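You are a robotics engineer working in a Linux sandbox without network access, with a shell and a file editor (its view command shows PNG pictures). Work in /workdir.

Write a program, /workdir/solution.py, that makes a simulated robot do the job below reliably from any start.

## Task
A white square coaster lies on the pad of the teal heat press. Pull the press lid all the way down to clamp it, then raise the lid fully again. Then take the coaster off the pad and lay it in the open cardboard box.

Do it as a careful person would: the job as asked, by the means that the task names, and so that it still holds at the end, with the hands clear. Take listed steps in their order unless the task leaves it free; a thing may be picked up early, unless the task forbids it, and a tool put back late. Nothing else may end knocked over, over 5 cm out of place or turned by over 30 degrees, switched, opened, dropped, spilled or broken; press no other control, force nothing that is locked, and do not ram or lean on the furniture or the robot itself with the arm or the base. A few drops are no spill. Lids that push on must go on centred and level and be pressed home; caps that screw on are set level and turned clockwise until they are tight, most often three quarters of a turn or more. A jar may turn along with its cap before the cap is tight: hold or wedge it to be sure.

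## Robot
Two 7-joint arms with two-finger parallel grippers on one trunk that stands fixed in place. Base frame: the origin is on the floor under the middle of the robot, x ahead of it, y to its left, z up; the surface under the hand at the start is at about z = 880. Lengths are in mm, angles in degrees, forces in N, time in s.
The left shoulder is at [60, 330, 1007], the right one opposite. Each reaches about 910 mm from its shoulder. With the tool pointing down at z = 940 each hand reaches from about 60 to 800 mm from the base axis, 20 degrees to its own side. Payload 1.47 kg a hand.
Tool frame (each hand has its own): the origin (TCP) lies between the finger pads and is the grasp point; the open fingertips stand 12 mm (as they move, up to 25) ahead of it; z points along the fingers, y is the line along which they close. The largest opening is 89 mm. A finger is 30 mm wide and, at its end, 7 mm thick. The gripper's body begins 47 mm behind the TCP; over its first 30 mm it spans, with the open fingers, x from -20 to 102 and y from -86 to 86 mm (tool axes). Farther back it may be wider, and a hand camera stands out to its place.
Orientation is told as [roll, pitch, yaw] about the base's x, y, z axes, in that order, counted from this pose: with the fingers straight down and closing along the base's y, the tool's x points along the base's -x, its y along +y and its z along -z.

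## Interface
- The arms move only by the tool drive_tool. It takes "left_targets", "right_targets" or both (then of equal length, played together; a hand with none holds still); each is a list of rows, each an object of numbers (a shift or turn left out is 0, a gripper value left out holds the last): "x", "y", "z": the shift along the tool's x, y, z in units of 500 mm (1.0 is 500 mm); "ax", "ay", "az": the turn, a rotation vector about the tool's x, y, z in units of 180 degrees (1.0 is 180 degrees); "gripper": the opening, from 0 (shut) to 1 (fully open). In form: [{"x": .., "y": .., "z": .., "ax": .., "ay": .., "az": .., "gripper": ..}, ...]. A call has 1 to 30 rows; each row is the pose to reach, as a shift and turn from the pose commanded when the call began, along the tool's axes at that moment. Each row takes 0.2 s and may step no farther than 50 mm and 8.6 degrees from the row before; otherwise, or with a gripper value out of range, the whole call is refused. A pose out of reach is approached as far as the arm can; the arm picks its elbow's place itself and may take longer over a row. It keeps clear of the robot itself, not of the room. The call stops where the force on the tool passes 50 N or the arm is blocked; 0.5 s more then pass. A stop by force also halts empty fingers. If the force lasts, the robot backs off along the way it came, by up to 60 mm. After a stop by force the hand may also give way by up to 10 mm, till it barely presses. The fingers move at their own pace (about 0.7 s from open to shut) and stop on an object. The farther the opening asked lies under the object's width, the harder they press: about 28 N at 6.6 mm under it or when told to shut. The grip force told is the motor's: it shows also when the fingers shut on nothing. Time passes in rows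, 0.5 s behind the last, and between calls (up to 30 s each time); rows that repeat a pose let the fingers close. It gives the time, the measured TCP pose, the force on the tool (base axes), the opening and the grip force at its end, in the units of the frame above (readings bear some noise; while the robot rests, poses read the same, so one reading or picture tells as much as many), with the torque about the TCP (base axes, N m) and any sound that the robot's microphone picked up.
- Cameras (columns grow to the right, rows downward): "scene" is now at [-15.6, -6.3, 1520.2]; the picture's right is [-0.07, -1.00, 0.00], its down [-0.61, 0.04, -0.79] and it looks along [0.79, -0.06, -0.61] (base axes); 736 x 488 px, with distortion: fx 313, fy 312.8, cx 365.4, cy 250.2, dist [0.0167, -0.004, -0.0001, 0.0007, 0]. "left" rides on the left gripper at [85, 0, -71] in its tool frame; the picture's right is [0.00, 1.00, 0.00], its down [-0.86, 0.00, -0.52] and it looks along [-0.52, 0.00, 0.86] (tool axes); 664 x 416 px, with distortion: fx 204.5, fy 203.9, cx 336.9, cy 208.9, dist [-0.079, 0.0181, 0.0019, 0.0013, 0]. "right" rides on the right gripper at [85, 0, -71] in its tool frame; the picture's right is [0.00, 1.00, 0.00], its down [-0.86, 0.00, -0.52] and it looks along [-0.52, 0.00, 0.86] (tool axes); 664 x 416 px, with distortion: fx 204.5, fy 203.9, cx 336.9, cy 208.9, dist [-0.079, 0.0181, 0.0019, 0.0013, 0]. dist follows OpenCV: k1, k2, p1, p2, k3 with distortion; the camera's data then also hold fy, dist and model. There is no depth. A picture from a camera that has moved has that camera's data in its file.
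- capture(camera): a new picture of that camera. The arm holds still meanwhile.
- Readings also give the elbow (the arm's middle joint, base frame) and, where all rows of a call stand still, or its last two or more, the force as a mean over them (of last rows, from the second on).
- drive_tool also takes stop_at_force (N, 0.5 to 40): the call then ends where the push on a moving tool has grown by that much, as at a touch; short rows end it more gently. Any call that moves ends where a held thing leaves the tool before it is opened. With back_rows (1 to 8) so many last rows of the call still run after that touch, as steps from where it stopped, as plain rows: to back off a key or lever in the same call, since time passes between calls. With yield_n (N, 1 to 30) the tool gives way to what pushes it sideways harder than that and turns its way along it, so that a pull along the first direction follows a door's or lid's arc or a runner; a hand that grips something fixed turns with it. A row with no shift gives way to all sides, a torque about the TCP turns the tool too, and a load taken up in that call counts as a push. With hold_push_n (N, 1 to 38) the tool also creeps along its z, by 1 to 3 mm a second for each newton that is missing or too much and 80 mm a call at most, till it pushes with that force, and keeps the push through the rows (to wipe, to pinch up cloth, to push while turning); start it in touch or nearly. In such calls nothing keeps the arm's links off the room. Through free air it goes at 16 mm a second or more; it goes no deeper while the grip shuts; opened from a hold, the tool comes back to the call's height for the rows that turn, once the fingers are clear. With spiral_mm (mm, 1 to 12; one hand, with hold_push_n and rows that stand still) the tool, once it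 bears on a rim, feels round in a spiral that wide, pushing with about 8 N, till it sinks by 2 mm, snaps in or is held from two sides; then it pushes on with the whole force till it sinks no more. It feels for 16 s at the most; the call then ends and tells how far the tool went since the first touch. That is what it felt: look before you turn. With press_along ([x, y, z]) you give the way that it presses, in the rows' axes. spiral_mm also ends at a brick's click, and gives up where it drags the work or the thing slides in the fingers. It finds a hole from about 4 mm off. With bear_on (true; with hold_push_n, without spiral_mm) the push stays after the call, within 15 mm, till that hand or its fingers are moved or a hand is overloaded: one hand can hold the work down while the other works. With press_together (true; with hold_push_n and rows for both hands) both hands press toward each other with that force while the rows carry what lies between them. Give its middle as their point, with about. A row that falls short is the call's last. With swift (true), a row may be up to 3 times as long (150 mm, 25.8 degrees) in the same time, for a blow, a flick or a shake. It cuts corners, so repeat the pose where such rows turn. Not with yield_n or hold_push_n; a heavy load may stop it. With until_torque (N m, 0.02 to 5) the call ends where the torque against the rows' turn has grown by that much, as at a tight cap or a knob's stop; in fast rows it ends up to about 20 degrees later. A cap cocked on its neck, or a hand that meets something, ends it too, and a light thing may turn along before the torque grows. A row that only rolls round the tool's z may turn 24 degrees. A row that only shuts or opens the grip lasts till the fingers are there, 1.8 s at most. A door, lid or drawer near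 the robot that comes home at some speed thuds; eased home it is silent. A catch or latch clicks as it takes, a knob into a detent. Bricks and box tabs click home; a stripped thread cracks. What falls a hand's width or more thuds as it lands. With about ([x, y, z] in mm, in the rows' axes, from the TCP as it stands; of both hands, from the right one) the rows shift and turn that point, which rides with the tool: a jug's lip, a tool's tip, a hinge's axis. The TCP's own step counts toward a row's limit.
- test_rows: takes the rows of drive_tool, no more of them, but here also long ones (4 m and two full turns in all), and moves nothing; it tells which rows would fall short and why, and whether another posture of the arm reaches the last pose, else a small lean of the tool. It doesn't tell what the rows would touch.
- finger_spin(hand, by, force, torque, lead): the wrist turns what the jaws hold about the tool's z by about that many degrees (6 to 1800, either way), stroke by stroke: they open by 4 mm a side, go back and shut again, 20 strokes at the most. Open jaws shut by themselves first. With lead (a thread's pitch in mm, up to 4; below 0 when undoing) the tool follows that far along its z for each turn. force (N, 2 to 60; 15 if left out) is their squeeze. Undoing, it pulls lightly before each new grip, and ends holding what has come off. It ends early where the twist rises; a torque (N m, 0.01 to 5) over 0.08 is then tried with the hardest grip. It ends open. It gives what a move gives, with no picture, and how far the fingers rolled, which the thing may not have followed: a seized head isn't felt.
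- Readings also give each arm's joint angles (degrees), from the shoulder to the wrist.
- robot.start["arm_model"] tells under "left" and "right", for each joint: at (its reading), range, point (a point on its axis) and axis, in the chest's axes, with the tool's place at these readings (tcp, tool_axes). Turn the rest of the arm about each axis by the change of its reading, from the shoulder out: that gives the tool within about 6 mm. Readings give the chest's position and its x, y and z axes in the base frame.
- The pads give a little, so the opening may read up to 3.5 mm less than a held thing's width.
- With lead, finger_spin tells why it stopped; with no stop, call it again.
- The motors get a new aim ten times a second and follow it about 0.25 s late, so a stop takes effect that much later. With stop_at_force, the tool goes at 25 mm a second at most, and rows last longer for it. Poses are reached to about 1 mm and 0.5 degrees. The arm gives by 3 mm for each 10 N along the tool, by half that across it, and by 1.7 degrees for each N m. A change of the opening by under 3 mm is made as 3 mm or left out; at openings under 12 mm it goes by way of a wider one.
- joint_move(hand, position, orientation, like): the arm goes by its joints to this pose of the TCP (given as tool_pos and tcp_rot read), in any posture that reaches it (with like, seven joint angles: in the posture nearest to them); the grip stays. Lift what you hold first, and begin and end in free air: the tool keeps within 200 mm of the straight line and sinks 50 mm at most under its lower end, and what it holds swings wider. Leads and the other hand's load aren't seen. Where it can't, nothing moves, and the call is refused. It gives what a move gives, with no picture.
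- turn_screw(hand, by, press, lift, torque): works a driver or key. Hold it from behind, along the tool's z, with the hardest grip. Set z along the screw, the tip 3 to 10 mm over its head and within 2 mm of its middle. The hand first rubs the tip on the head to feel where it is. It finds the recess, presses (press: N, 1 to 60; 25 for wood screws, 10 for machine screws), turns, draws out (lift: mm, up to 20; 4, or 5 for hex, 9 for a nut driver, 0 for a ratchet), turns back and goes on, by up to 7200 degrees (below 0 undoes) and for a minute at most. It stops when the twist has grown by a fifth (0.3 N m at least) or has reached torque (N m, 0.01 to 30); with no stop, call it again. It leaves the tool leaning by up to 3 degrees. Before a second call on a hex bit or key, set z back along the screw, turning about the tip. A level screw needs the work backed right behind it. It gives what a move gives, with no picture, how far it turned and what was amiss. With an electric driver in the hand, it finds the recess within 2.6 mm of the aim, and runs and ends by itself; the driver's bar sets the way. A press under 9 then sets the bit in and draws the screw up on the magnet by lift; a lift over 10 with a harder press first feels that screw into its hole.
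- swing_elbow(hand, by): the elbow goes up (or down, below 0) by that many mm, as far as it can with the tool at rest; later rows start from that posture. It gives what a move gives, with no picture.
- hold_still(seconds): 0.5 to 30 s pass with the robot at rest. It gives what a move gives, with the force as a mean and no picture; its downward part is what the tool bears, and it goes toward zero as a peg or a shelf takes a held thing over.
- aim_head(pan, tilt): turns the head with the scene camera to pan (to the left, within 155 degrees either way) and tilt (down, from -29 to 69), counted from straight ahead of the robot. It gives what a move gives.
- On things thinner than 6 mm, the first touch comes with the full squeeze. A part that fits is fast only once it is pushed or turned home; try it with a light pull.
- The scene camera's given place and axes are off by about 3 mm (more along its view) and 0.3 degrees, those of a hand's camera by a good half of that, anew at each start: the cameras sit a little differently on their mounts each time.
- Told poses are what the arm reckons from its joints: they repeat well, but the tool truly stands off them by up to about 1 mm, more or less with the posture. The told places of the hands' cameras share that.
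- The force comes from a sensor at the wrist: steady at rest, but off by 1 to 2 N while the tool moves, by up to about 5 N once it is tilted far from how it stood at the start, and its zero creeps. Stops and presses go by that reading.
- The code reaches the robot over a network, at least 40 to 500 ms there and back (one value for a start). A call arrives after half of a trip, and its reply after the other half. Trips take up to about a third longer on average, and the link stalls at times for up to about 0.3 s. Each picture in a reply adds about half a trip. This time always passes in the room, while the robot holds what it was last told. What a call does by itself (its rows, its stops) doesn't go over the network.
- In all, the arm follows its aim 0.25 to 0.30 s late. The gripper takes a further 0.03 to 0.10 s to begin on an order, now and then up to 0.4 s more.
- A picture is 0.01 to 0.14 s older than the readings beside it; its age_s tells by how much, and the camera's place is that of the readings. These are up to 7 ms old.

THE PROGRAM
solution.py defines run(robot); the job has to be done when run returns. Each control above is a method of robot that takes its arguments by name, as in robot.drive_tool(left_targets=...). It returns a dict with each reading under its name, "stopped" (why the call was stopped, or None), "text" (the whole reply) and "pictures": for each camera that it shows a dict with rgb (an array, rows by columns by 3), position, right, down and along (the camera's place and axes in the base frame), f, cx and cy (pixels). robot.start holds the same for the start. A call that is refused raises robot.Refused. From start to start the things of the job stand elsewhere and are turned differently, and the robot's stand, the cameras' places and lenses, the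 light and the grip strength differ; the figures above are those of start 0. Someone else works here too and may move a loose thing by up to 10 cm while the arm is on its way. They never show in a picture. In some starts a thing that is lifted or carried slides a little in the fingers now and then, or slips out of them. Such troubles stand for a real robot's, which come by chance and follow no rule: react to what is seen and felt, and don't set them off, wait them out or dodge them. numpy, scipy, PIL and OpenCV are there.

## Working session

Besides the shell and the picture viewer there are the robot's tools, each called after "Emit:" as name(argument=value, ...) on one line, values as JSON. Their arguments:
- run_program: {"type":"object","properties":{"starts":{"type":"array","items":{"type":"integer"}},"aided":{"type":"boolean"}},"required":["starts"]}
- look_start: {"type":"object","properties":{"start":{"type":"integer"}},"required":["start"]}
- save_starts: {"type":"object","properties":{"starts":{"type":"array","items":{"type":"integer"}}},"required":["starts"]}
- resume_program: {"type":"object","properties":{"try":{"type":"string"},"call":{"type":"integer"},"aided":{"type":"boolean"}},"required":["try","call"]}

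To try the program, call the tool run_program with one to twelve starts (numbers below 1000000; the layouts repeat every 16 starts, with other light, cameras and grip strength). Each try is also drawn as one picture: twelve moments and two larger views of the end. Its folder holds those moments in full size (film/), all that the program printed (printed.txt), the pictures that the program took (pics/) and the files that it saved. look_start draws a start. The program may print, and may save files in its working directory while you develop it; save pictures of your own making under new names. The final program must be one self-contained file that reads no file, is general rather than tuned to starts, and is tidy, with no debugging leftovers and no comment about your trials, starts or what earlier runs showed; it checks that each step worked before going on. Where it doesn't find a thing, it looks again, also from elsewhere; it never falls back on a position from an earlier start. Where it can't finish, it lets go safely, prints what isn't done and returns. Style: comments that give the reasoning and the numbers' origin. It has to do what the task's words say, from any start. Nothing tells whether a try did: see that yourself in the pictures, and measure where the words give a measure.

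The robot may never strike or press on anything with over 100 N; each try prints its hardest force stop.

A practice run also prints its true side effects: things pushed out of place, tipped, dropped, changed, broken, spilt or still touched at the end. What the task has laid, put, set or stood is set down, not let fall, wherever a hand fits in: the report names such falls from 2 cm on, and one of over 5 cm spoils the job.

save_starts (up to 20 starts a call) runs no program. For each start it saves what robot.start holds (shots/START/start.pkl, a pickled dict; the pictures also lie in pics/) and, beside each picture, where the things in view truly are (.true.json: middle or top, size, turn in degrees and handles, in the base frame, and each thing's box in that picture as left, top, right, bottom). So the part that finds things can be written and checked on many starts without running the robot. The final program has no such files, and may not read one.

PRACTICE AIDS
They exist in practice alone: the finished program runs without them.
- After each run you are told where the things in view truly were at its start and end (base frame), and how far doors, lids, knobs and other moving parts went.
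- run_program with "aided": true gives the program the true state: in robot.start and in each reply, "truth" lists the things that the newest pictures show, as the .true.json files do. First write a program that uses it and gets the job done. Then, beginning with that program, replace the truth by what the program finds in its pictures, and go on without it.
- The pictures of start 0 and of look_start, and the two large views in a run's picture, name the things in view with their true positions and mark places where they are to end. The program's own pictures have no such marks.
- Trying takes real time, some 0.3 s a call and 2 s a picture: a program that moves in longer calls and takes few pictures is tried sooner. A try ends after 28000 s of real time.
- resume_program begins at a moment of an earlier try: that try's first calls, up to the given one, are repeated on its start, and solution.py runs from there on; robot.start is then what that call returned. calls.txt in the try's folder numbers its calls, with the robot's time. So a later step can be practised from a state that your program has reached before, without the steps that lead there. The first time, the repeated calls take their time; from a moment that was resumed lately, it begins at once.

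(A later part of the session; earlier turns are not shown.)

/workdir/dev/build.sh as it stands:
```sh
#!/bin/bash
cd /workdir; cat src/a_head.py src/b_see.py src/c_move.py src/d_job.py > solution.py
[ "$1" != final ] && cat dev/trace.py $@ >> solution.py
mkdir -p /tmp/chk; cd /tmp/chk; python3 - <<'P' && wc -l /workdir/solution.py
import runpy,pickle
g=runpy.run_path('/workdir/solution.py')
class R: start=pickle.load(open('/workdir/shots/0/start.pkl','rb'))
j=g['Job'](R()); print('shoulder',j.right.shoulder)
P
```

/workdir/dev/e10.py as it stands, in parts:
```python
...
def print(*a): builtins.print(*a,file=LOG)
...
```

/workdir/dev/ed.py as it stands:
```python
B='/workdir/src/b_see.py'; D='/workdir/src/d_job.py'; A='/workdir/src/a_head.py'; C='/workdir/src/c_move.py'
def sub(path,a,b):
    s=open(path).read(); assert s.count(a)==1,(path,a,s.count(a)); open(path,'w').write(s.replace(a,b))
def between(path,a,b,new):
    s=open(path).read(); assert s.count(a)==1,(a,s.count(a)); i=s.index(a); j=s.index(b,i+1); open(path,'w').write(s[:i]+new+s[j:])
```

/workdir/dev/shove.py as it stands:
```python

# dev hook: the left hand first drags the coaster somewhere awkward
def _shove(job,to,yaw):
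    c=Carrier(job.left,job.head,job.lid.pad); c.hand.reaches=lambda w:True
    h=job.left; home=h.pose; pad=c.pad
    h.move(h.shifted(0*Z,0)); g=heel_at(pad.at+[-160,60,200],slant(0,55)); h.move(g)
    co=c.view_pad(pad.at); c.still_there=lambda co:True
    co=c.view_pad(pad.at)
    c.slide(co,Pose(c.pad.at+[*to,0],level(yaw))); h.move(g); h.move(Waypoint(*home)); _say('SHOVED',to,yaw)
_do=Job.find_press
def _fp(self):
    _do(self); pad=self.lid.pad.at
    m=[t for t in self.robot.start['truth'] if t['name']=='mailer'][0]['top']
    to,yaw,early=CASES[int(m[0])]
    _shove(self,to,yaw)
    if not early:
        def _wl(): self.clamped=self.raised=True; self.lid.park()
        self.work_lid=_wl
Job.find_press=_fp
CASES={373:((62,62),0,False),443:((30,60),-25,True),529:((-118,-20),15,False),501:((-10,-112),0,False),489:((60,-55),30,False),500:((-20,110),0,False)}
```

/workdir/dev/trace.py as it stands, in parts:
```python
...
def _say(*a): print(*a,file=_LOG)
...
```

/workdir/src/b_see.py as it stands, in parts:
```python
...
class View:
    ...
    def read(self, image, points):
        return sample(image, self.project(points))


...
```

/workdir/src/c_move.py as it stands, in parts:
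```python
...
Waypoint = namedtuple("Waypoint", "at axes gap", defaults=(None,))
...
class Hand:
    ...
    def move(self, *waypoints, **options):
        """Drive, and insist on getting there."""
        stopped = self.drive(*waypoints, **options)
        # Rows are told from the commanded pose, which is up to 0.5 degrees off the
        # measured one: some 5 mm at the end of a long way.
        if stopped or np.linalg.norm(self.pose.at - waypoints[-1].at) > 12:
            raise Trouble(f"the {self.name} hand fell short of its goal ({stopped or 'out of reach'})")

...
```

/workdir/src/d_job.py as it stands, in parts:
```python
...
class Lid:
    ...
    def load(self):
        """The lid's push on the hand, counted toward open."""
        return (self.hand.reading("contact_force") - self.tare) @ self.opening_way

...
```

```bash
cd /workdir; sed -n 290,600p src/d_job.py; cat dev/trace.py; cat runs/020_start70/log.txt | tail -40
```

```text
    def check_grip(self):
        """Make sure that the coaster is still held, and note how far it has slid."""
        if not self.holding:
            raise Trouble("the coaster slipped out of the fingers")
        seen = find_overlap(self.head.look(), self.hand.pose)
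        if seen is not None:
            self.overlap = min(seen - self.misjudged, self.DEEP)

    def bring_to(self, spot, goal, arrived):
        """Slide the coaster, which lies near `spot` on the pad, till it is seen to have arrived."""
        for _ in range(6):
            coaster = self.view_pad(spot)
            if arrived(coaster):
                return coaster
            self.slide(coaster, Pose(self.pad.at + self.pad.axes @ goal.at, self.pad.axes @ goal.axes))
            spot = self.hand.tip(0) * [1, 1, 0] + Z * PAD_TOP
        raise Trouble("the coaster could not be slid into place")

    def centre(self, spot):
        """Slide the coaster back to the middle of the pad and take the hand away."""
        self.hand.move(self.gate())
        self.bring_to(spot, Pose(np.zeros(3), level(0)),
                      lambda coaster: np.abs(self.on_pad(coaster)[0]).max() < 20)
        self.go_home()

    def pick(self, spot):
        """Take the coaster off the pad."""
        self.hand.move(self.gate())
        self.scoop(self.bring_to(spot, self.LEDGE, self.overhangs))
        self.lift()

    @property
    def over_press(self):
        return (self.hand.tip(0) - self.pad.at) @ self.pad.axes[:, 1] > -BASE_SIZE[1] / 2

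    def back_off(self):
        """Get clear after a mishap; what lies between the fingers but isn't held stays behind."""
        hand = self.hand
        if self.holding:
            hand.drive(hand.shifted(max(PAD_TOP + 70 - hand.tip(0)[2], 0) * Z), step=15)
            return
        if 2 < hand.gap < 20:
            hand.grip(20)
        hand.drive(hand.shifted(-40 * hand.pose.axes[:, 2] + 10 * Z), step=10)
        hand.drive(hand.shifted(max(PAD_TOP + 90 - hand.tip(0)[2], 0) * Z), step=20)

    def go_home(self):
        """Take the empty hand back to where it began, out of the scene camera's way."""
        hand = self.hand
        if self.over_press:
            hand.move(self.gate())
        hand.move(hand.shifted(max(self.home.at[2] - 100 - hand.pose.at[2], 0) * Z, 0),
                  Waypoint(*self.home))

    def recover(self):
        self.back_off()
        if not self.holding:
            self.go_home()

    def held_over(self, foot, yaw):
        """The waypoint that has the held coaster's lower edge at `foot`."""
        return gripping(prop(foot, yaw, self.LAY_PITCH, self.LAY_PITCH, self.overlap, THICKNESS))

    def far_wall(self, box):
        """The foot of the box's wall that is farthest ahead, and the heading toward it."""
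        long_yaw = heading(box.axes[:, 0])
        yaw = nearest_side(long_yaw)
        depth = BOX_INSIDE[0] if abs(cos(yaw - long_yaw)) > 0.5 else BOX_INSIDE[1]
        return box.at + level(yaw)[:, 0] * depth / 2, yaw

    def hover(self, box, height):
        wall, yaw = self.far_wall(box)
        self.hand.move(self.held_over(wall - self.FOOT_ROOM * level(yaw)[:, 0] + height * Z, yaw), step=30)

    def set_in(self):
        """Stand the held coaster on the box's floor, before the far wall. Gives the box."""
        if self.over_press:
            # Sideways first: the straight way to the box may lead through the raised lid.
            self.hand.move(Waypoint(self.hand.pose.at + self.pad.axes @ [-30, -150, 0],
                                    slant(self.pad_yaw, self.LAY_PITCH)), step=30)
        rim = BOX_RIM - BOX_FLOOR
        self.hover(self.head.box or self.head.find_box(), rim + 45)
        view = self.hand.look()
        if self.head.box_has_moved(view):
            raise Trouble("the box has been moved")
        # The scene camera finds the box to within 10 mm, the hand's to within 4.
        score, box = fit_box(view, self.head.box)
        if score < 0.35:
            box = self.head.box
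        self.check_grip()
        self.hover(box, rim + 15)
        if self.head.box_has_moved():
            raise Trouble("the box has been moved")
        self.stand_on(BOX_FLOOR, self.hand.tip(THICKNESS)[2] - BOX_FLOOR - 20)
        # Touch can't tell the box's floor from the table, so look once more.
        if self.head.box_has_moved():
            raise Trouble("the box has been moved")
        return box

    def lay_flat(self, wall, yaw):
        """Lower the coaster, which stands before a wall, on the near finger till it is flat."""
        hand, ahead = self.hand, level(yaw)[:, 0]
        hand.move(prop(wall - self.FOOT_ROOM * ahead, yaw, self.LAY_PITCH, self.LAY_PITCH, self.overlap, 16))
        hand.move(*[prop(wall - room * ahead, yaw, tilt, self.LAY_PITCH, overlap, gap)
                    for tilt, overlap, gap, room in self.RECLINE], step=6)
        # Its edge is now 20 mm up and slides down the finger as that draws back.
        hand.move(hand.shifted(-12 * ahead), step=3)
        hand.move(hand.shifted(120 * Z), step=25)

    def put_back(self):
        """Lay the held coaster on the pad again."""
        foot = self.pad.at + self.pad.axes @ [-45, -40, 0]
        above = self.held_over(foot + 30 * Z, self.pad_yaw)
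        self.hand.move(above._replace(at=above.at + self.pad.axes @ [-30, -150, 0]), above)
        self.stand_on(PAD_TOP, 60)
        self.lay_flat(foot + self.FOOT_ROOM * self.pad.axes[:, 0], self.pad_yaw)

    def lies_in(self, box):
        """Whether the coaster is seen flat on the box's floor."""
        for look in (self.hand.look, self.head.look):
            for coaster in find_lying(look(), BOX_FLOOR):
                middle = (coaster.at - box.at) @ box.axes
                # Its middle can't come nearer to a wall than half its side; allow for errors.
                if (np.abs(middle[:2]) < (np.array(BOX_INSIDE) - SIDE) / 2 + 15).all():
                    return True
        return False


# ---------------------------------------------------------------- the job

class Head:
    """The scene camera, which also keeps track of the box."""

    # Pan and tilt to search from; the camera sees about 100 degrees across.
    AIMS = ((30, 45), (-30, 45), (0, 62), (0, 42))

    def __init__(self, robot):
        self.robot = robot
        self.box = None

    def look(self):
        return View(self.robot.capture(camera="scene")["pictures"]["scene"])

    def search(self, find, *other_views):
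        """What `find` gives for this view, else for the others, else with the head turned."""
        def views():
            yield self.look()
            yield from other_views
            for pan, tilt in self.AIMS:
                self.robot.aim_head(pan=pan, tilt=tilt)
                yield self.look()

        return next((found for found in map(find, views()) if found is not None), None)

    def find_box(self, *other_views):
        self.box = self.search(lambda view: find_box(view, self.box), *other_views)
        if self.box is None:
            raise Trouble("the box was not found")
        return self.box

    def box_has_moved(self, *other_views):
        """Look for the box again. One camera repeats its place to 2 mm, two agree to 8."""
        before = self.box
        return np.linalg.norm(self.find_box(*other_views).at - before.at) > 8


class Job:
    TRIES = 5

    def __init__(self, robot):
        self.robot = robot
        self.head = Head(robot)
        self.left, self.right = Hand(robot, "left"), Hand(robot, "right")
        self.lid = self.carrier = None
        self.clamped = self.raised = self.laid = False

    def attempt(self, step, mend):
        """Do a step; if it fails, get clear and try it again from what is then seen."""
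        for tries_left in reversed(range(self.TRIES)):
            try:
                return step()
            except Trouble as trouble:
                if not tries_left:
                    raise
                print(f"Trying again: {trouble}.")
                mend()

    def find_press(self):
        views = [View(picture) for picture in self.robot.start["pictures"].values()]
        pad = find_pad(views) or self.head.search(lambda view: find_pad([view]))
        if pad is None:
            raise Trouble("the heat press was not found")
        self.lid = Lid(self.left, pad)
        self.carrier = Carrier(self.right, self.head, pad)

    def find_coaster(self, hand):
        """The middle of the coaster, which has to lie on the pad."""
        coaster = self.head.search(lambda view: find_on_pad(view, self.lid.pad), hand.look())
        if coaster is None:
            raise Trouble("the coaster does not lie on the pad")
        return coaster.at

    def lid_angle(self):
        """The lid's angle from close by, after a look from afar has told where to stand."""
        rough = find_lid(self.head.look(), self.lid.pad)
        return self.lid.inspect(self.lid.last_angle if rough is None else rough)

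    def work_lid(self):
        lid = self.lid
        angle = self.lid_angle()
        if not self.clamped:
            spot = self.find_coaster(self.left)
            # Moved so far that it sticks out, it would be clamped only in part.
            if np.abs((spot - lid.pad.at) @ lid.pad.axes).max() > (PAD_SIZE[0] - SIDE) / 2:
                lid.park()
                self.carrier.centre(spot)
                angle = self.lid_angle()
        lid.take(angle)
        if not self.clamped:
            lid.clamp()
            self.clamped = True
        lid.open_fully()
        lid.let_go()
        # The hand's camera judges the angle to about a degree.
        if lid.inspect(LID_OPEN) < LID_OPEN - 2:
            raise Trouble("the lid did not stay up")
        self.raised = True
        lid.park()

    def move_coaster(self):
        carrier = self.carrier
        if not carrier.holding:
            box = self.head.find_box(self.right.look())
            if carrier.lies_in(box):
                self.laid = True
                return
            carrier.pick(self.find_coaster(self.right))
        box = carrier.set_in()
        carrier.lay_flat(*carrier.far_wall(box))
        if not carrier.lies_in(box):
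            raise Trouble("the coaster is not seen to lie flat in the box")
        self.laid = True

    def do(self):
        self.find_press()
        self.attempt(self.work_lid, self.lid.let_go)
        self.attempt(self.move_coaster, self.carrier.recover)
        # The lid is held up by friction alone. From afar its angle is good to 3 degrees.
        angle = find_lid(self.head.look(), self.carrier.pad)
        if angle is not None and angle < LID_OPEN - 4:
            self.raised = False
            self.attempt(self.work_lid, self.lid.let_go)

    def give_up(self):
        """Leave everything resting, with the hands free and clear."""
        if self.lid is None:
            return
        for step in (self.lid.let_go, self.carrier.back_off,
                     lambda: self.carrier.holding and self.carrier.put_back()):
            try:
                step()
            except (Trouble, self.robot.Refused) as trouble:
                print(f"While letting go: {trouble}.")


def run(robot):
    job = Job(robot)
    try:
        job.do()
        print("Done: the lid was clamped and raised again, and the coaster lies in the box.")
    except (Trouble, robot.Refused) as trouble:
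        job.give_up()
        steps = (("clamping the lid", job.clamped), ("raising the lid", job.raised),
                 ("laying the coaster in the box", job.laid))
        print(f"Not done: {', '.join(name for name, done in steps if not done)}; {trouble}.")


# ======== development tracing (not part of the final program)
import pickle as _pk, inspect as _ins, traceback as _tb
_LOG=open('log.txt','w',buffering=1)
def _say(*a): print(*a,file=_LOG)
class _Spy:
    def __init__(s,r): s._r=r; s.n=0; s.T={t['name']:t for t in r.start.get('truth',[])}; s.start=r.start; s.Refused=r.Refused; s.L=r.start
    def __getattr__(s,k):
        f=getattr(s._r,k)
        def call(**kw):
            fr=[x.function for x in _ins.stack(0)[1:12] if x.function not in('play','drive','move','look','call','<genexpr>','<lambda>','attempt','do','views','search','run','_run','<module>')]
            L=f(**kw); s.n+=1; tag=f"{s.n:3d} {'<'.join(fr[:2]):26s} t={L.get('time_s','')}"
            for t in L.get('truth',[]): s.T[t['name']]=t
            if 'right_finger_gap' in L: s.L=L
            if k=='drive_tool':
                h='left' if 'left_targets' in kw else 'right'
                extra=[l[:70] for l in L['text'].split('\n') if not l.startswith(('left_','right_','chest','head','time_s','stops so','hardest',h+' joints allow','stopped'))]
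                _say(tag,h[0],L[h+'_tool_pos'],[round(a) for a in L[h+'_tcp_rot']],'F',L[h+'_contact_force'],'gap',L[h+'_finger_gap'],'STOP '+L['stopped'].split(':')[-1][:45] if L['stopped'] else '',extra or '')
            elif k=='capture':
                c=kw['camera']; t={x['name']:x for x in L.get('truth',[])}; co=t.get('coaster with transfer'); o=''
                if co:
                    o=f"co {co['centre']} y{co['yaw']} t{co['tilt']}"
                    if 2<s.L['right_finger_gap']<7:
                        R=Rotation.from_euler('xyz',s.L['right_tcp_rot'],degrees=True).as_matrix()*[-1,1,-1]; o+=' ov %.0f'%(72.4-(np.array(co['centre'])-s.L['right_tool_pos'])@R[:,2])
                if 'mailer' in t and (fr+[''])[0] in('find_box','set_in','lies_in'): o+=f" box {t['mailer']['top'][:2]} {t['mailer']['yaw']}"
                if 'heat press lid' in t and (fr+[''])[0] in('inspect','lid_angle',''): o+=f" lid {t['heat press lid']['now']}"
                _say(tag,'LOOK',c,o)
                _pk.dump((L['pictures'][c],{a:b for a,b in s.L.items() if a not in('pictures','truth')},dict(s.T)),open(f'{s.n:03d}{(fr+["end"])[0]}_{c}.pkl','wb'))
            else: _say(tag,k,kw)
            return L
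        return call
def _fmt(x):
    if isinstance(x,Pose): return f"({x.at.round(1).tolist()} y{heading(x.axes[:,0]):.1f} t{np.degrees(np.arccos(min(1,abs(x.axes[2,2])))):.0f})"
    if isinstance(x,(tuple,list)): return '['+' '.join(map(_fmt,x))+']'
    return f'{x:.2f}' if isinstance(x,(float,np.floating)) else '' if isinstance(x,View) else str(x)
def _watch(o,n):
    f=o[n] if isinstance(o,dict) else getattr(o,n)
    def w(*a,**k):
        r=f(*a,**k); _say('        =',n,_fmt(r)); return r
    o.__setitem__(n,w) if isinstance(o,dict) else setattr(o,n,w)
for _n in('fit_pad_close','fit_pad','find_lid','find_box','fit_box','find_overlap','find_on_pad','fit_coaster'): _watch(globals(),_n)
class Trouble(Exception):
    def __init__(s,*a): super().__init__(*a); _say('  TROUBLE',*a)
_run=run
def run(robot): _run(_Spy(robot))
        = fit_pad ([592.6, 221.4, 955.0] y0.3 t0)
  1 _shove<_fp                 t=1.6 l [327.0, 330.3, 1229.1] [0, 0, 0] F [0.0, -0.1, 0.1] gap 0.0  
  2 _shove<_fp                 t=4.9 l [424.7, 281.7, 1179.2] [35, 0, -90] F [0.0, 0.3, 0.5] gap 0.0  
  3 view_pad<_shove            t=6.5 l [539.7, 221.3, 1049.9] [35, 0, -90] F [-0.3, 0.3, 0.0] gap 0.0  
  4 view_pad<_shove            t= LOOK left co [590.0, 220.0, 957.0] y0.0 t0
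        = fit_pad ([590.0, 219.9, 954.1] y-0.0 t0)
        = fit_pad_close ([590.0, 219.9, 955.0] y-0.0 t0)
        = fit_coaster [([590.6, 219.1, 957.0] y-0.1 t0) 1.00]
        = find_on_pad ([590.6, 219.1, 957.0] y-0.1 t0)
  5 view_pad<_shove            t=7.6 l [536.1, 219.6, 1049.2] [35, 0, -90] F [-0.2, 0.2, 0.0] gap 0.0  
  6 view_pad<_shove            t= LOOK left co [590.0, 220.0, 957.0] y0.0 t0
        = fit_pad ([590.2, 219.9, 953.8] y-0.0 t0)
        = fit_pad_close ([590.2, 219.9, 955.0] y-0.0 t0)
        = fit_coaster [([591.1, 219.1, 957.0] y-0.0 t0) 1.00]
        = find_on_pad ([591.1, 219.1, 957.0] y-0.0 t0)
  7 slide<_shove               t=9.1 l [588.3, 219.5, 993.6] [35, 0, -90] F [0.1, 0.3, 0.2] gap 0.0  
  8 touch_down<slide           t=11.2 l [588.3, 219.1, 981.5] [35, 0, -90] F [-0.1, -0.1, 0.6] gap 0.0 STOP  the force on the tool changed by as much as  
  9 slide<_shove               t=13.6 l [649.4, 282.3, 981.1] [35, 0, -90] F [-1.8, 0.1, 4.4] gap 0.0  
 10 slide<_shove               t=14.5 l [648.5, 282.5, 998.4] [35, 0, -90] F [0.0, 0.1, -0.3] gap 0.0  
 11 _shove<_fp                 t=17.0 l [424.0, 281.4, 1179.2] [35, 0, -90] F [-0.4, -0.1, 0.1] gap 0.0  
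 12 _shove<_fp                 t=20.0 l [341.2, 322.7, 1222.3] [4, -3, -12] F [-0.1, 0.0, 0.0] gap 0.0  ['left hand out of reach, approached as far as the arm can: row 12 (row ']
  TROUBLE the left hand fell short of its goal (out of reach)
 13 back_off<give_up           t=21.7 r [326.7, -329.5, 1279.8] [0, 0, 0] F [0.0, 0.2, 0.0] gap 88.9  
 14 back_off<give_up           t=22.5 r [326.7, -329.5, 1279.5] [0, 0, 0] F [-0.1, 0.2, 0.1] gap 88.9  
```

```bash
cd /workdir; python3 - <<'P'
exec(open('/workdir/dev/ed.py').read())
sub('/workdir/dev/shove.py',"h.move(g); h.move(Waypoint(*home)); _say('SHOVED',to,yaw)",
"h.move(g); s=job.robot.start; h.reply=job.robot.joint_move(hand='left',position=list(s['left_tool_pos']),orientation=list(s['left_tcp_rot']),like=list(s['left_joint angles'])); _say('SHOVED',to,yaw)")
P
dev/build.sh dev/shove.py
```

```text
shoulder [  60.3 -330.  1007.1]
1213 /workdir/solution.py
```

Emit:
run_program(starts=[70], aided=true)

```text
start 70: the program ran to its end; ended at 86 s after 57 calls; force stops 0; side effects: none; picture: runs/021_start70/film.png
truly, at the start (base frame, mm): heat press lid middle [665.0, 220.0, 1148.0], turned to 65.0 degrees (shut 0.0, open 65.0); coaster with transfer middle [590.0, 220.0, 957.0], turned 0.0 degrees; mailer top [373.0, -153.0, 884.0], turned 6.0 degrees; badge press lever middle [474.0, 605.0, 1183.0], turned to -0.0 degrees (shut 0.0, open 70.0); heat press  switch middle [388.0, 330.0, 913.0], turned to -0.0 degrees (shut 0.0, open 38.0); sticker pouch middle [350.0, -320.0, 882.0], turned -91.0 degrees; sticker pouch middle [350.0, -450.0, 882.0], turned -86.0 degrees; open mailer box middle [373.0, -153.0, 905.0], turned 6.0 degrees; impulse sealer timer knob middle [511.0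, -500.0, 909.0], turned to 0.0 degrees (shut 0.0, open 270.0); impulse sealer bar middle [658.0, -390.0, 997.0], turned to -0.0 degrees (shut 0.0, open 18.0); badge press upper die middle [480.0, 650.0, 1008.0], slid to -0.0 (shut 0.0, open 46.0); heat press middle [600.0, 220.0, 945.0], turned -90.0 degrees; impulse sealer middle [620.0, -400.0, 922.0], turned -90.0 degrees
truly, at the end (base frame, mm): heat press lid middle [665.0, 220.0, 1147.0], turned to 64.8 degrees (shut 0.0, open 65.0); coaster with transfer middle [408.0, -147.0, 886.0], turned 6.0 degrees; mailer top [375.0, -152.0, 884.0], turned 6.0 degrees; open mailer box middle [375.0, -152.0, 905.0], turned 6.0 degrees; sticker pouch middle [350.0, -320.0, 882.0], turned -91.0 degrees; badge press lever middle [474.0, 605.0, 1183.0], turned to -0.0 degrees (shut 0.0, open 70.0); sticker pouch middle [350.0, -450.0, 882.0], turned -86.0 degrees; impulse sealer bar middle [658.0, -390.0, 997.0], turned to -0.0 degrees (shut 0.0, open 18.0); impulse sealer middle [620.0, -400.0, 922.0], turned -90.0 degrees; impulse sealer timer knob middle [511.0, -500.0, 909.0], turned to 0.0 degrees (shut 0.0, open 270.0); badge press upper die middle [480.0, 650.0, 1008.0], slid to -0.0 (shut 0.0, open 46.0); heat press  switch middle [388.0, 330.0, 913.0], turned to -0.0 degrees (shut 0.0, open 38.0)
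truly, parts that move: heat press lid turns from 0 (shut) to 65 (open) degrees: 65 at the start, 64.8 to 65 on the way, 64.8 at the end; badge press lever turns from 0 (shut) to 70 (open) degrees: -0 at the start, -0 to -0 on the way, -0 at the end; heat press  switch turns from 0 (shut) to 38 (open) degrees: -0 at the start, -0 to -0 on the way, -0 at the end; impulse sealer timer knob turns from 0 (shut) to 270 (open) degrees: 0 at the start, 0 to 0 on the way, 0 at the end; impulse sealer bar turns from 0 (shut) to 18 (open) degrees: -0 at the start, -0 to -0 on the way, -0 at the end; badge press upper die slides from 0 (shut) to 46 (open) mm: -0 at the start, -0 to -0 on the way, -0 at the end
Done: the lid was clamped and raised again, and the coaster lies in the box.
```

```bash
cd /workdir; grep -v "fit_pad\|fit_coaster" runs/021_start70/log.txt | cut -c1-190 | sed -n 10,60p
```

```text
  8 touch_down<slide           t=11.2 l [588.3, 218.9, 981.5] [35, 0, -90] F [0.3, 0.5, 0.7] gap 0.0 STOP  the force on the tool changed by as much as  
  9 slide<_shove               t=13.6 l [649.4, 281.1, 981.1] [35, 0, -90] F [-1.4, -0.9, 4.3] gap 0.0  
 10 slide<_shove               t=14.5 l [648.2, 282.0, 998.2] [35, 0, -90] F [-0.3, 0.3, -0.1] gap 0.0  
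 11 _shove<_fp                 t=17.0 l [424.8, 283.0, 1179.3] [35, 0, -90] F [0.0, 0.2, 0.0] gap 0.0  
 12 _shove<_fp                 t=21.4 joint_move {'hand': 'left', 'position': [327.1, 330.5, 1229.2], 'orientation': [0.0, -0.1, 0.0], 'like': [-60.7, -40.3, 28.6, 99.2, 20.2, 116.0, 151.0]}
SHOVED (62, 62) 0
 13 park<_wl                   t=23.0 l [299.7, 451.7, 1330.5] [0, 0, 0] F [-0.1, -0.2, 0.3] gap 0.0  
 14 move_coaster<_run_code     t= LOOK right co [648.0, 279.0, 957.0] y7.0 t0
 15 find_box<move_coaster      t= LOOK scene co [648.0, 279.0, 957.0] y7.0 t0 box [373.0, -153.0] 6.0
        = find_box ([374.7, -144.9, 884.0] y6.5 t0)
 16 lies_in<move_coaster       t= LOOK right co [648.0, 279.0, 957.0] y7.0 t0 box [373.0, -153.0] 6.0
 17 lies_in<move_coaster       t= LOOK scene co [648.0, 279.0, 957.0] y7.0 t0 box [373.0, -153.0] 6.0
 18 find_coaster<move_coaster  t= LOOK right co [648.0, 279.0, 957.0] y7.0 t0
 19 find_coaster<move_coaster  t= LOOK scene co [648.0, 279.0, 957.0] y7.0 t0
        = find_on_pad ([655.6, 291.3, 957.0] y7.7 t0)
 20 pick<move_coaster          t=28.3 r [460.3, 71.3, 1132.2] [35, 0, -90] F [0.2, 0.4, -0.1] gap 0.0  
 21 view_pad<bring_to          t=30.8 r [539.9, 220.5, 1052.2] [35, 0, -90] F [0.2, 0.3, 0.0] gap 0.0  
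 22 view_pad<bring_to          t= LOOK right co [648.0, 279.0, 957.0] y7.0 t0
        = find_on_pad ([651.6, 279.5, 957.0] y6.9 t0)
 23 slide<bring_to             t=33.4 r [647.9, 270.5, 990.9] [45, 0, -44] F [0.5, 0.2, 0.3] gap 0.0  
 24 still_there<slide          t= LOOK right co [648.0, 279.0, 957.0] y7.0 t0
 25 touch_down<slide           t=35.7 r [648.1, 270.2, 980.0] [45, 0, -44] F [0.3, -0.1, 0.9] gap 0.0 STOP  the force on the tool changed by as much as  
 26 slide<bring_to             t=39.9 r [505.5, 171.0, 980.0] [45, 0, -44] F [1.7, 1.3, 4.3] gap 0.0  
 27 slide<bring_to             t=41.5 r [504.6, 171.3, 996.6] [45, 0, -44] F [0.3, 0.2, 0.0] gap 0.0  
 28 view_pad<bring_to          t=44.4 r [462.8, 184.4, 1049.2] [35, 0, -90] F [0.1, 0.5, 0.1] gap 0.0  
 29 view_pad<bring_to          t= LOOK right co [505.0, 179.0, 957.0] y7.0 t0
        = find_on_pad ([506.6, 178.6, 957.0] y6.4 t0)
 30 scoop<pick                 t=46.2 r [434.2, 170.3, 978.2] [55, 0, -84] F [0.3, 0.5, 0.3] gap 20.1  
 31 still_there<scoop          t= LOOK right co [505.0, 179.0, 957.0] y7.0 t0
 32 touch_down<scoop           t=48.2 r [434.2, 170.8, 969.7] [55, 0, -84] F [0.2, 0.5, 0.9] gap 20.1 STOP  the force on the tool changed by as much as  
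 33 scoop<pick                 t=50.3 r [459.3, 172.4, 970.8] [55, 0, -84] F [0.1, 0.3, 0.0] gap 20.1  
 34 grip<scoop                 t=51.3 r [459.6, 173.1, 974.7] [56, 0, -83] F [-0.6, 0.0, 4.0] gap 10.3  
 35 scoop<pick                 t=53.1 r [474.2, 174.9, 1016.1] [55, 0, -84] F [-0.7, -0.1, 2.4] gap 4.6  
 36 scoop<pick                 t=55.1 r [529.6, 181.6, 1057.5] [17, 0, -84] F [-0.3, 0.2, 1.4] gap 4.2  
 37 touch_down<stand_on        t=56.3 r [529.2, 181.6, 1057.4] [18, 0, -84] F [0.0, 0.5, 0.3] gap 4.2 STOP  the force on the tool changed by as much as  
 38 grip<lift                  t=57.3 r [530.1, 181.9, 1057.2] [18, 0, -84] F [-0.1, 0.2, 0.3] gap 12.2  
 39 lift<pick                  t=59.3 r [542.0, 182.0, 1019.8] [18, 0, -84] F [0.0, 0.1, 0.2] gap 12.2  
 40 grip<lift                  t=60.4 r [541.9, 182.1, 1020.0] [18, 0, -84] F [0.1, 0.3, 0.2] gap 4.2  
 41 lift<pick                  t=62.4 r [533.4, 181.6, 1048.2] [18, 0, -84] F [0.2, 0.3, 0.1] gap 4.2  
 42 check_grip<lift            t= LOOK scene co [539.0, 184.0, 1029.0] y6.0 t72 ov 52
        = find_overlap 60.49
 43 set_in<move_coaster        t=64.5 r [502.9, 30.6, 1048.6] [12, 0, -90] F [0.1, 0.5, 0.0] gap 4.2  
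 44 hover<set_in               t=66.5 r [429.2, -138.8, 1042.7] [12, 0, -83] F [-0.2, 0.4, 0.1] gap 4.2  
 45 set_in<move_coaster        t= LOOK right co [433.0, -137.0, 1023.0] y6.0 t78 ov 52 box [373.0, -153.0] 6.0
 46 find_box<box_has_moved     t= LOOK scene co [434.0, -136.0, 1023.0] y6.0 t78 ov 52 box [373.0, -153.0] 6.0
        = fit_box [0.70 ([373.9, -145.5, 884.0] y6.1 t0)]
        = find_box ([373.9, -145.5, 884.0] y6.1 t0)
        = fit_box [0.68 ([370.0, -152.4, 884.0] y5.8 t0)]
 47 check_grip<set_in          t= LOOK scene co [434.0, -136.0, 1023.0] y6.0 t78 ov 52
        = find_overlap 60.56
 48 hover<set_in               t=69.0 r [425.0, -146.1, 1011.6] [12, 0, -84] F [0.4, 0.2, -0.1] gap 4.2  
```

Emit:
run_program(starts=[74,68,71,77,72], aided=true)

```text
start 74: the program ran to its end; ended at 167 s after 119 calls; force stops 0; side effects: none; picture: runs/022_start74/film.png
truly, at the start (base frame, mm): heat press lid middle [665.0, 220.0, 1148.0], turned to 65.0 degrees (shut 0.0, open 65.0); coaster with transfer middle [590.0, 220.0, 957.0], turned 0.0 degrees; mailer top [443.0, -71.0, 884.0], turned 119.0 degrees; badge press lever middle [474.0, 605.0, 1183.0], turned to -0.0 degrees (shut 0.0, open 70.0); heat press  switch middle [388.0, 330.0, 913.0], turned to -0.0 degrees (shut 0.0, open 38.0); sticker pouch middle [350.0, -320.0, 882.0], turned -91.0 degrees; sticker pouch middle [350.0, -450.0, 882.0], turned -86.0 degrees; impulse sealer timer knob middle [511.0, -500.0, 909.0], turned to 0.0 degrees (shut 0.0, open 270.0); impulse sealer bar middle [658.0, -390.0, 997.0], turned to -0.0 degrees (shut 0.0, open 18.0); badge press upper die middle [480.0, 650.0, 1008.0], slid to -0.0 (shut 0.0, open 46.0); heat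 press middle [600.0, 220.0, 945.0], turned -90.0 degrees; open mailer box middle [443.0, -71.0, 905.0], turned 119.0 degrees; impulse sealer middle [620.0, -400.0, 922.0], turned -90.0 degrees
truly, at the end (base frame, mm): heat press lid middle [665.0, 220.0, 1147.0], turned to 64.8 degrees (shut 0.0, open 65.0); coaster with transfer middle [466.0, -55.0, 886.0], turned 29.0 degrees; mailer top [447.0, -69.0, 884.0], turned 119.0 degrees; open mailer box middle [447.0, -69.0, 905.0], turned 119.0 degrees; badge press lever middle [474.0, 605.0, 1183.0], turned to -0.0 degrees (shut 0.0, open 70.0); sticker pouch middle [350.0, -320.0, 882.0], turned -91.0 degrees; heat press middle [600.0, 220.0, 945.0], turned -90.0 degrees; impulse sealer middle [620.0, -400.0, 922.0], turned -90.0 degrees; sticker pouch middle [350.0, -450.0, 882.0], turned -86.0 degrees; badge press upper die middle [480.0, 650.0, 1008.0], slid to -0.0 (shut 0.0, open 46.0); heat press  switch middle [388.0, 330.0, 913.0], turned to -0.0 degrees (shut 0.0, open 38.0)
truly, parts that move: heat press lid turns from 0 (shut) to 65 (open) degrees: 65 at the start, 0.1 to 65 on the way, 64.8 at the end; badge press lever turns from 0 (shut) to 70 (open) degrees: -0 at the start, -0 to -0 on the way, -0 at the end; heat press  switch turns from 0 (shut) to 38 (open) degrees: -0 at the start, -0 to -0 on the way, -0 at the end; impulse sealer timer knob turns from 0 (shut) to 270 (open) degrees: 0 at the start, 0 to 0 on the way, 0 at the end; impulse sealer bar turns from 0 (shut) to 18 (open) degrees: -0 at the start, -0 to -0 on the way, -0 at the end; badge press upper die slides from 0 (shut) to 46 (open) mm: -0 at the start, -0 to -0 on the way, -0 at the end
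Done: the lid was clamped and raised again, and the coaster lies in the box.

start 68: the program ran to its end; ended at 10 s after 5 calls; force stops 0; side effects: none; picture: runs/022_start68/film.png
truly, at the start (base frame, mm): heat press lid middle [615.0, 120.0, 1148.0], turned to 65.0 degrees (shut 0.0, open 65.0); coaster with transfer middle [540.0, 120.0, 957.0], turned 0.0 degrees; mailer top [529.0, -152.0, 884.0], turned -11.0 degrees; badge press lever middle [424.0, 505.0, 1183.0], turned to -0.0 degrees (shut 0.0, open 70.0); badge press upper die middle [430.0, 550.0, 1008.0], slid to -0.0 (shut 0.0, open 46.0); heat press  switch middle [338.0, 230.0, 913.0], turned to -0.0 degrees (shut 0.0, open 38.0); sticker pouch middle [300.0, -420.0, 882.0], turned -91.0 degrees; impulse sealer bar middle [608.0, -490.0, 997.0], turned to -0.0 degrees (shut 0.0, open 18.0); sticker pouch middle [300.0, -550.0, 882.0], turned -86.0 degrees; open mailer box middle [529.0, -152.0, 905.0], turned -11.0 degrees; impulse sealer middle [570.0, -500.0, 922.0], turned -90.0 degrees; impulse sealer timer knob middle [461.0, -600.0, 909.0], turned to 0.0 degrees (shut 0.0, open 270.0); heat press middle [550.0, 120.0, 945.0], turned -90.0 degrees
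truly, at the end (base frame, mm): heat press lid middle [615.0, 120.0, 1148.0], turned to 65.0 degrees (shut 0.0, open 65.0); coaster with transfer middle [540.0, 120.0, 957.0], turned 0.0 degrees; mailer top [529.0, -152.0, 884.0], turned -11.0 degrees; heat press  switch middle [338.0, 230.0, 913.0], turned to -0.0 degrees (shut 0.0, open 38.0); badge press lever middle [424.0, 505.0, 1183.0], turned to -0.0 degrees (shut 0.0, open 70.0); heat press middle [550.0, 120.0, 945.0], turned -90.0 degrees; badge press upper die middle [430.0, 550.0, 1008.0], slid to -0.0 (shut 0.0, open 46.0); sticker pouch middle [300.0, -420.0, 882.0], turned -91.0 degrees; impulse sealer bar middle [608.0, -490.0, 997.0], turned to -0.0 degrees (shut 0.0, open 18.0)
truly, parts that move: heat press lid turns from 0 (shut) to 65 (open) degrees: 65 at the start, 65 to 65 on the way, 65 at the end; badge press lever turns from 0 (shut) to 70 (open) degrees: -0 at the start, -0 to -0 on the way, -0 at the end; badge press upper die slides from 0 (shut) to 46 (open) mm: -0 at the start, -0 to -0 on the way, -0 at the end; heat press  switch turns from 0 (shut) to 38 (open) degrees: -0 at the start, -0 to -0 on the way, -0 at the end; impulse sealer bar turns from 0 (shut) to 18 (open) degrees: -0 at the start, -0 to -0 on the way, -0 at the end; impulse sealer timer knob turns from 0 (shut) to 270 (open) degrees: 0 at the start, 0 to 0 on the way, 0 at the end
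Not done: clamping the lid, raising the lid, laying the coaster in the box; the left hand fell short of its goal (out of reach).

start 71: the program ran to its end; ended at 9 s after 5 calls; force stops 0; side effects: none; picture: runs/022_start71/film.png
truly, at the start (base frame, mm): heat press lid middle [615.0, 170.0, 1148.0], turned to 65.0 degrees (shut 0.0, open 65.0); coaster with transfer middle [540.0, 170.0, 957.0], turned 0.0 degrees; mailer top [501.0, -93.0, 884.0], turned 93.0 degrees; badge press lever middle [424.0, 555.0, 1183.0], turned to -0.0 degrees (shut 0.0, open 70.0); heat press  switch middle [338.0, 280.0, 913.0], turned to -0.0 degrees (shut 0.0, open 38.0); sticker pouch middle [300.0, -370.0, 882.0], turned -91.0 degrees; badge press upper die middle [430.0, 600.0, 1008.0], slid to -0.0 (shut 0.0, open 46.0); impulse sealer bar middle [608.0, -440.0, 997.0], turned to -0.0 degrees (shut 0.0, open 18.0); sticker pouch middle [300.0, -500.0, 882.0], turned -86.0 degrees; impulse sealer timer knob middle [461.0, -550.0, 909.0], turned to 0.0 degrees (shut 0.0, open 270.0); heat press middle [550.0, 170.0, 945.0], turned -90.0 degrees; impulse sealer middle [570.0, -450.0, 922.0], turned -90.0 degrees; open mailer box middle [501.0, -93.0, 905.0], turned 93.0 degrees
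truly, at the end (base frame, mm): heat press lid middle [615.0, 170.0, 1148.0], turned to 65.0 degrees (shut 0.0, open 65.0); coaster with transfer middle [540.0, 170.0, 957.0], turned 0.0 degrees; mailer top [501.0, -93.0, 884.0], turned 93.0 degrees; heat press  switch middle [338.0, 280.0, 913.0], turned to -0.0 degrees (shut 0.0, open 38.0); badge press lever middle [424.0, 555.0, 1183.0], turned to -0.0 degrees (shut 0.0, open 70.0); heat press middle [550.0, 170.0, 945.0], turned -90.0 degrees; sticker pouch middle [300.0, -370.0, 882.0], turned -91.0 degrees; badge press upper die middle [430.0, 600.0, 1008.0], slid to -0.0 (shut 0.0, open 46.0); impulse sealer bar middle [608.0, -440.0, 997.0], turned to -0.0 degrees (shut 0.0, open 18.0); sticker pouch middle [300.0, -500.0, 882.0], turned -86.0 degrees
truly, parts that move: heat press lid turns from 0 (shut) to 65 (open) degrees: 65 at the start, 65 to 65 on the way, 65 at the end; badge press lever turns from 0 (shut) to 70 (open) degrees: -0 at the start, -0 to -0 on the way, -0 at the end; heat press  switch turns from 0 (shut) to 38 (open) degrees: -0 at the start, -0 to -0 on the way, -0 at the end; badge press upper die slides from 0 (shut) to 46 (open) mm: -0 at the start, -0 to -0 on the way, -0 at the end; impulse sealer bar turns from 0 (shut) to 18 (open) degrees: -0 at the start, -0 to -0 on the way, -0 at the end; impulse sealer timer knob turns from 0 (shut) to 270 (open) degrees: 0 at the start, 0 to 0 on the way, 0 at the end
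Not done: clamping the lid, raising the lid, laying the coaster in the box; the left hand fell short of its goal (out of reach).

start 77: the program ran to its end; ended at 8 s after 5 calls; force stops 0; side effects: none; picture: runs/022_start77/film.png
truly, at the start (base frame, mm): heat press lid middle [615.0, 120.0, 1148.0], turned to 65.0 degrees (shut 0.0, open 65.0); coaster with transfer middle [540.0, 120.0, 957.0], turned 0.0 degrees; mailer top [489.0, -213.0, 884.0], turned -34.0 degrees; badge press lever middle [424.0, 505.0, 1183.0], turned to -0.0 degrees (shut 0.0, open 70.0); badge press upper die middle [430.0, 550.0, 1008.0], slid to -0.0 (shut 0.0, open 46.0); heat press  switch middle [338.0, 230.0, 913.0], turned to -0.0 degrees (shut 0.0, open 38.0); sticker pouch middle [300.0, -420.0, 882.0], turned -91.0 degrees; open mailer box middle [489.0, -213.0, 905.0], turned -34.0 degrees; impulse sealer bar middle [608.0, -490.0, 997.0], turned to -0.0 degrees (shut 0.0, open 18.0); sticker pouch middle [300.0, -550.0, 882.0], turned -86.0 degrees; impulse sealer middle [570.0, -500.0, 922.0], turned -90.0 degrees; impulse sealer timer knob middle [461.0, -600.0, 909.0], turned to 0.0 degrees (shut 0.0, open 270.0); heat press middle [550.0, 120.0, 945.0], turned -90.0 degrees
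truly, at the end (base frame, mm): heat press lid middle [615.0, 120.0, 1148.0], turned to 65.0 degrees (shut 0.0, open 65.0); coaster with transfer middle [540.0, 120.0, 957.0], turned 0.0 degrees; mailer top [489.0, -213.0, 884.0], turned -34.0 degrees; heat press  switch middle [338.0, 230.0, 913.0], turned to -0.0 degrees (shut 0.0, open 38.0); badge press lever middle [424.0, 505.0, 1183.0], turned to -0.0 degrees (shut 0.0, open 70.0); heat press middle [550.0, 120.0, 945.0], turned -90.0 degrees; badge press upper die middle [430.0, 550.0, 1008.0], slid to -0.0 (shut 0.0, open 46.0); sticker pouch middle [300.0, -420.0, 882.0], turned -91.0 degrees; impulse sealer bar middle [608.0, -490.0, 997.0], turned to -0.0 degrees (shut 0.0, open 18.0); open mailer box middle [489.0, -213.0, 905.0], turned -34.0 degrees
truly, parts that move: heat press lid turns from 0 (shut) to 65 (open) degrees: 65 at the start, 65 to 65 on the way, 65 at the end; badge press lever turns from 0 (shut) to 70 (open) degrees: -0 at the start, -0 to -0 on the way, -0 at the end; badge press upper die slides from 0 (shut) to 46 (open) mm: -0 at the start, -0 to -0 on the way, -0 at the end; heat press  switch turns from 0 (shut) to 38 (open) degrees: -0 at the start, -0 to -0 on the way, -0 at the end; impulse sealer bar turns from 0 (shut) to 18 (open) degrees: -0 at the start, -0 to -0 on the way, -0 at the end; impulse sealer timer knob turns from 0 (shut) to 270 (open) degrees: 0 at the start, 0 to 0 on the way, 0 at the end
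Not done: clamping the lid, raising the lid, laying the coaster in the box; the left hand fell short of its goal (out of reach).

start 72: the program ran to its end; ended at 8 s after 5 calls; force stops 0; side effects: none; picture: runs/022_start72/film.png
truly, at the start (base frame, mm): heat press lid middle [615.0, 120.0, 1148.0], turned to 65.0 degrees (shut 0.0, open 65.0); coaster with transfer middle [540.0, 120.0, 957.0], turned 0.0 degrees; mailer top [500.0, -186.0, 884.0], turned 68.0 degrees; badge press lever middle [424.0, 505.0, 1183.0], turned to -0.0 degrees (shut 0.0, open 70.0); badge press upper die middle [430.0, 550.0, 1008.0], slid to -0.0 (shut 0.0, open 46.0); heat press  switch middle [338.0, 230.0, 913.0], turned to -0.0 degrees (shut 0.0, open 38.0); sticker pouch middle [300.0, -420.0, 882.0], turned -91.0 degrees; impulse sealer bar middle [608.0, -490.0, 997.0], turned to -0.0 degrees (shut 0.0, open 18.0); open mailer box middle [500.0, -186.0, 905.0], turned 68.0 degrees; sticker pouch middle [300.0, -550.0, 882.0], turned -86.0 degrees; impulse sealer middle [570.0, -500.0, 922.0], turned -90.0 degrees; impulse sealer timer knob middle [461.0, -600.0, 909.0], turned to 0.0 degrees (shut 0.0, open 270.0); heat press middle [550.0, 120.0, 945.0], turned -90.0 degrees
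truly, at the end (base frame, mm): heat press lid middle [615.0, 120.0, 1148.0], turned to 65.0 degrees (shut 0.0, open 65.0); coaster with transfer middle [540.0, 120.0, 957.0], turned 0.0 degrees; mailer top [500.0, -186.0, 884.0], turned 68.0 degrees; heat press  switch middle [338.0, 230.0, 913.0], turned to -0.0 degrees (shut 0.0, open 38.0); badge press lever middle [424.0, 505.0, 1183.0], turned to -0.0 degrees (shut 0.0, open 70.0); heat press middle [550.0, 120.0, 945.0], turned -90.0 degrees; badge press upper die middle [430.0, 550.0, 1008.0], slid to -0.0 (shut 0.0, open 46.0); sticker pouch middle [300.0, -420.0, 882.0], turned -91.0 degrees; impulse sealer bar middle [608.0, -490.0, 997.0], turned to -0.0 degrees (shut 0.0, open 18.0); open mailer box middle [500.0, -186.0, 905.0], turned 68.0 degrees
truly, parts that move: heat press lid turns from 0 (shut) to 65 (open) degrees: 65 at the start, 65 to 65 on the way, 65 at the end; badge press lever turns from 0 (shut) to 70 (open) degrees: -0 at the start, -0 to -0 on the way, -0 at the end; badge press upper die slides from 0 (shut) to 46 (open) mm: -0 at the start, -0 to -0 on the way, -0 at the end; heat press  switch turns from 0 (shut) to 38 (open) degrees: -0 at the start, -0 to -0 on the way, -0 at the end; impulse sealer bar turns from 0 (shut) to 18 (open) degrees: -0 at the start, -0 to -0 on the way, -0 at the end; impulse sealer timer knob turns from 0 (shut) to 270 (open) degrees: 0 at the start, 0 to 0 on the way, 0 at the end
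Not done: clamping the lid, raising the lid, laying the coaster in the box; the left hand fell short of its goal (out of reach).
```

```bash
cd /workdir; for s in 68 71 77; do grep -v "fit_pad\|fit_coaster" runs/022_start$s/log.txt | cut -c1-230; echo; done; python3 - <<'P'
import pickle,glob
for s in range(16):
    try: st=pickle.load(open(f'shots/{s}/start.pkl','rb'))
    except Exception as e: print(s,e); continue
    print(s,st['left_joint angles'],st['right_joint angles'])
P
head -30 runs/022_start68/calls.txt | cut -c1-300
```

```text
  1 _shove<_fp                 t=1.8 l [327.2, 330.4, 1229.3] [0, 0, 0] F [0.0, 0.1, 0.1] gap 0.0  
  2 _shove<_fp                 t=5.4 l [369.5, 189.8, 1181.8] [33, -2, -84] F [0.4, 0.5, 0.3] gap 0.0  ['left hand out of reach, approached as far as the arm can: row 13 (row ']
  3 view_pad<_shove            t=6.5 l [371.2, 189.3, 1180.6] [33, -2, -84] F [0.1, 0.5, 0.2] gap 0.0  ['left hand out of reach, approached as far as the arm can: row 1 (row 1']
  TROUBLE the left hand fell short of its goal (out of reach)
  4 back_off<give_up           t=8.4 r [327.1, -329.5, 1279.2] [0, 0, 0] F [-0.3, 0.1, -0.2] gap 88.8  
  5 back_off<give_up           t=9.5 r [326.9, -330.0, 1279.3] [0, 0, 0] F [-0.2, 0.0, -0.2] gap 88.8  

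  1 _shove<_fp                 t=1.8 l [327.6, 330.7, 1229.8] [0, 0, 0] F [0.0, -0.1, 0.2] gap 0.0  
  2 _shove<_fp                 t=5.2 l [368.9, 238.0, 1184.1] [32, -2, -82] F [-0.2, 1.6, -0.6] gap 0.0  ['left hand out of reach, approached as far as the arm can: row 13 (row ']
  3 view_pad<_shove            t=6.3 l [368.8, 238.0, 1184.1] [32, -2, -82] F [-0.1, 1.7, -0.6] gap 0.0  ['left hand out of reach, approached as far as the arm can: row 1 (row 1']
  TROUBLE the left hand fell short of its goal (out of reach)
  4 back_off<give_up           t=8.1 r [326.9, -329.9, 1279.7] [0, 0, 0] F [0.1, 0.0, -0.1] gap 88.8  
  5 back_off<give_up           t=9.1 r [326.8, -329.7, 1279.5] [0, 0, 0] F [-0.1, -0.2, -0.1] gap 88.8  

  1 _shove<_fp                 t=1.7 l [326.8, 329.5, 1229.4] [0, 0, 0] F [0.2, 0.2, 0.0] gap 0.0  
  2 _shove<_fp                 t=4.9 l [368.4, 188.3, 1181.9] [33, -2, -85] F [0.9, -0.4, -0.7] gap 0.0  ['left hand out of reach, approached as far as the arm can: row 13 (row ']
  3 view_pad<_shove            t=5.8 l [369.8, 188.0, 1180.5] [33, -1, -85] F [1.2, -0.5, -0.2] gap 0.0  ['left hand out of reach, approached as far as the arm can: row 1 (row 1']
  TROUBLE the left hand fell short of its goal (out of reach)
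  4 back_off<give_up           t=7.5 r [326.7, -330.9, 1279.9] [0, 0, 0] F [0.4, 0.2, -0.4] gap 88.7  
  5 back_off<give_up           t=8.4 r [326.7, -330.8, 1280.0] [0, 0, 0] F [0.2, 0.3, -0.1] gap 88.7  

0 [87.1, -51.3, -32.7, 97.0, -31.0, 125.1, -133.8] [60.3, -40.1, -28.4, 99.1, -20.0, 116.0, -151.2]
1 [87.1, -51.3, -32.7, 97.0, -31.0, 125.0, -133.8] [60.4, -40.2, -28.6, 99.1, -20.0, 116.0, -151.3]
2 [-60.7, -40.3, 28.6, 99.1, 20.2, 116.1, 151.0] [60.2, -40.1, -28.4, 99.2, -20.1, 116.0, -151.2]
3 [89.5, -52.4, -32.6, 96.7, -32.0, 126.2, -132.0] [65.1, -41.8, -29.8, 98.8, -21.9, 117.2, -148.4]
4 [89.5, -52.4, -32.6, 96.5, -31.8, 126.3, -132.0] [65.1, -41.9, -29.8, 98.8, -22.0, 117.2, -148.4]
5 [-60.7, -40.3, 28.6, 99.1, 20.2, 116.1, 151.0] [60.4, -40.2, -28.5, 99.1, -20.1, 116.0, -151.2]
6 [87.1, -51.3, -32.6, 97.0, -31.0, 125.1, -133.8] [60.4, -40.2, -28.5, 99.2, -20.1, 116.0, -151.2]
7 [86.9, -51.4, -32.6, 97.0, -30.9, 125.0, -133.9] [60.4, -40.1, -28.6, 99.2, -20.1, 116.0, -151.2]
8 [89.5, -52.4, -32.6, 96.7, -32.0, 126.2, -132.1] [65.1, -41.8, -29.8, 98.8, -22.0, 117.4, -148.4]
9 [87.1, -51.3, -32.7, 97.0, -31.0, 125.1, -133.8] [60.4, -40.2, -28.5, 99.2, -20.0, 116.0, -151.2]
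10 [-60.8, -40.3, 28.6, 99.1, 20.1, 116.2, 151.0] [60.4, -40.2, -28.5, 99.1, -20.1, 116.0, -151.3]
11 [87.1, -51.5, -32.7, 97.0, -30.9, 125.2, -133.7] [60.3, -40.2, -28.5, 99.1, -20.0, 116.0, -151.3]
12 [89.6, -52.4, -32.6, 96.7, -32.0, 126.2, -132.0] [65.1, -41.8, -29.8, 98.8, -21.9, 117.2, -148.4]
13 [89.5, -52.4, -32.6, 96.7, -31.9, 126.3, -132.0] [65.2, -41.8, -29.8, 98.8, -21.9, 117.2, -148.4]
14 [87.1, -51.3, -32.7, 97.0, -31.0, 125.1, -133.8] [60.3, -40.2, -28.4, 99.1, -20.2, 116.0, -151.3]
15 [87.1, -51.3, -32.7, 97.0, -31.0, 125.1, -133.8] [60.3, -40.1, -28.5, 99.2, -20.0, 116.0, -151.2]
1 1.8 s drive_tool
2 5.4 s drive_tool
3 6.5 s drive_tool
4 8.4 s drive_tool
5 9.5 s drive_tool
```

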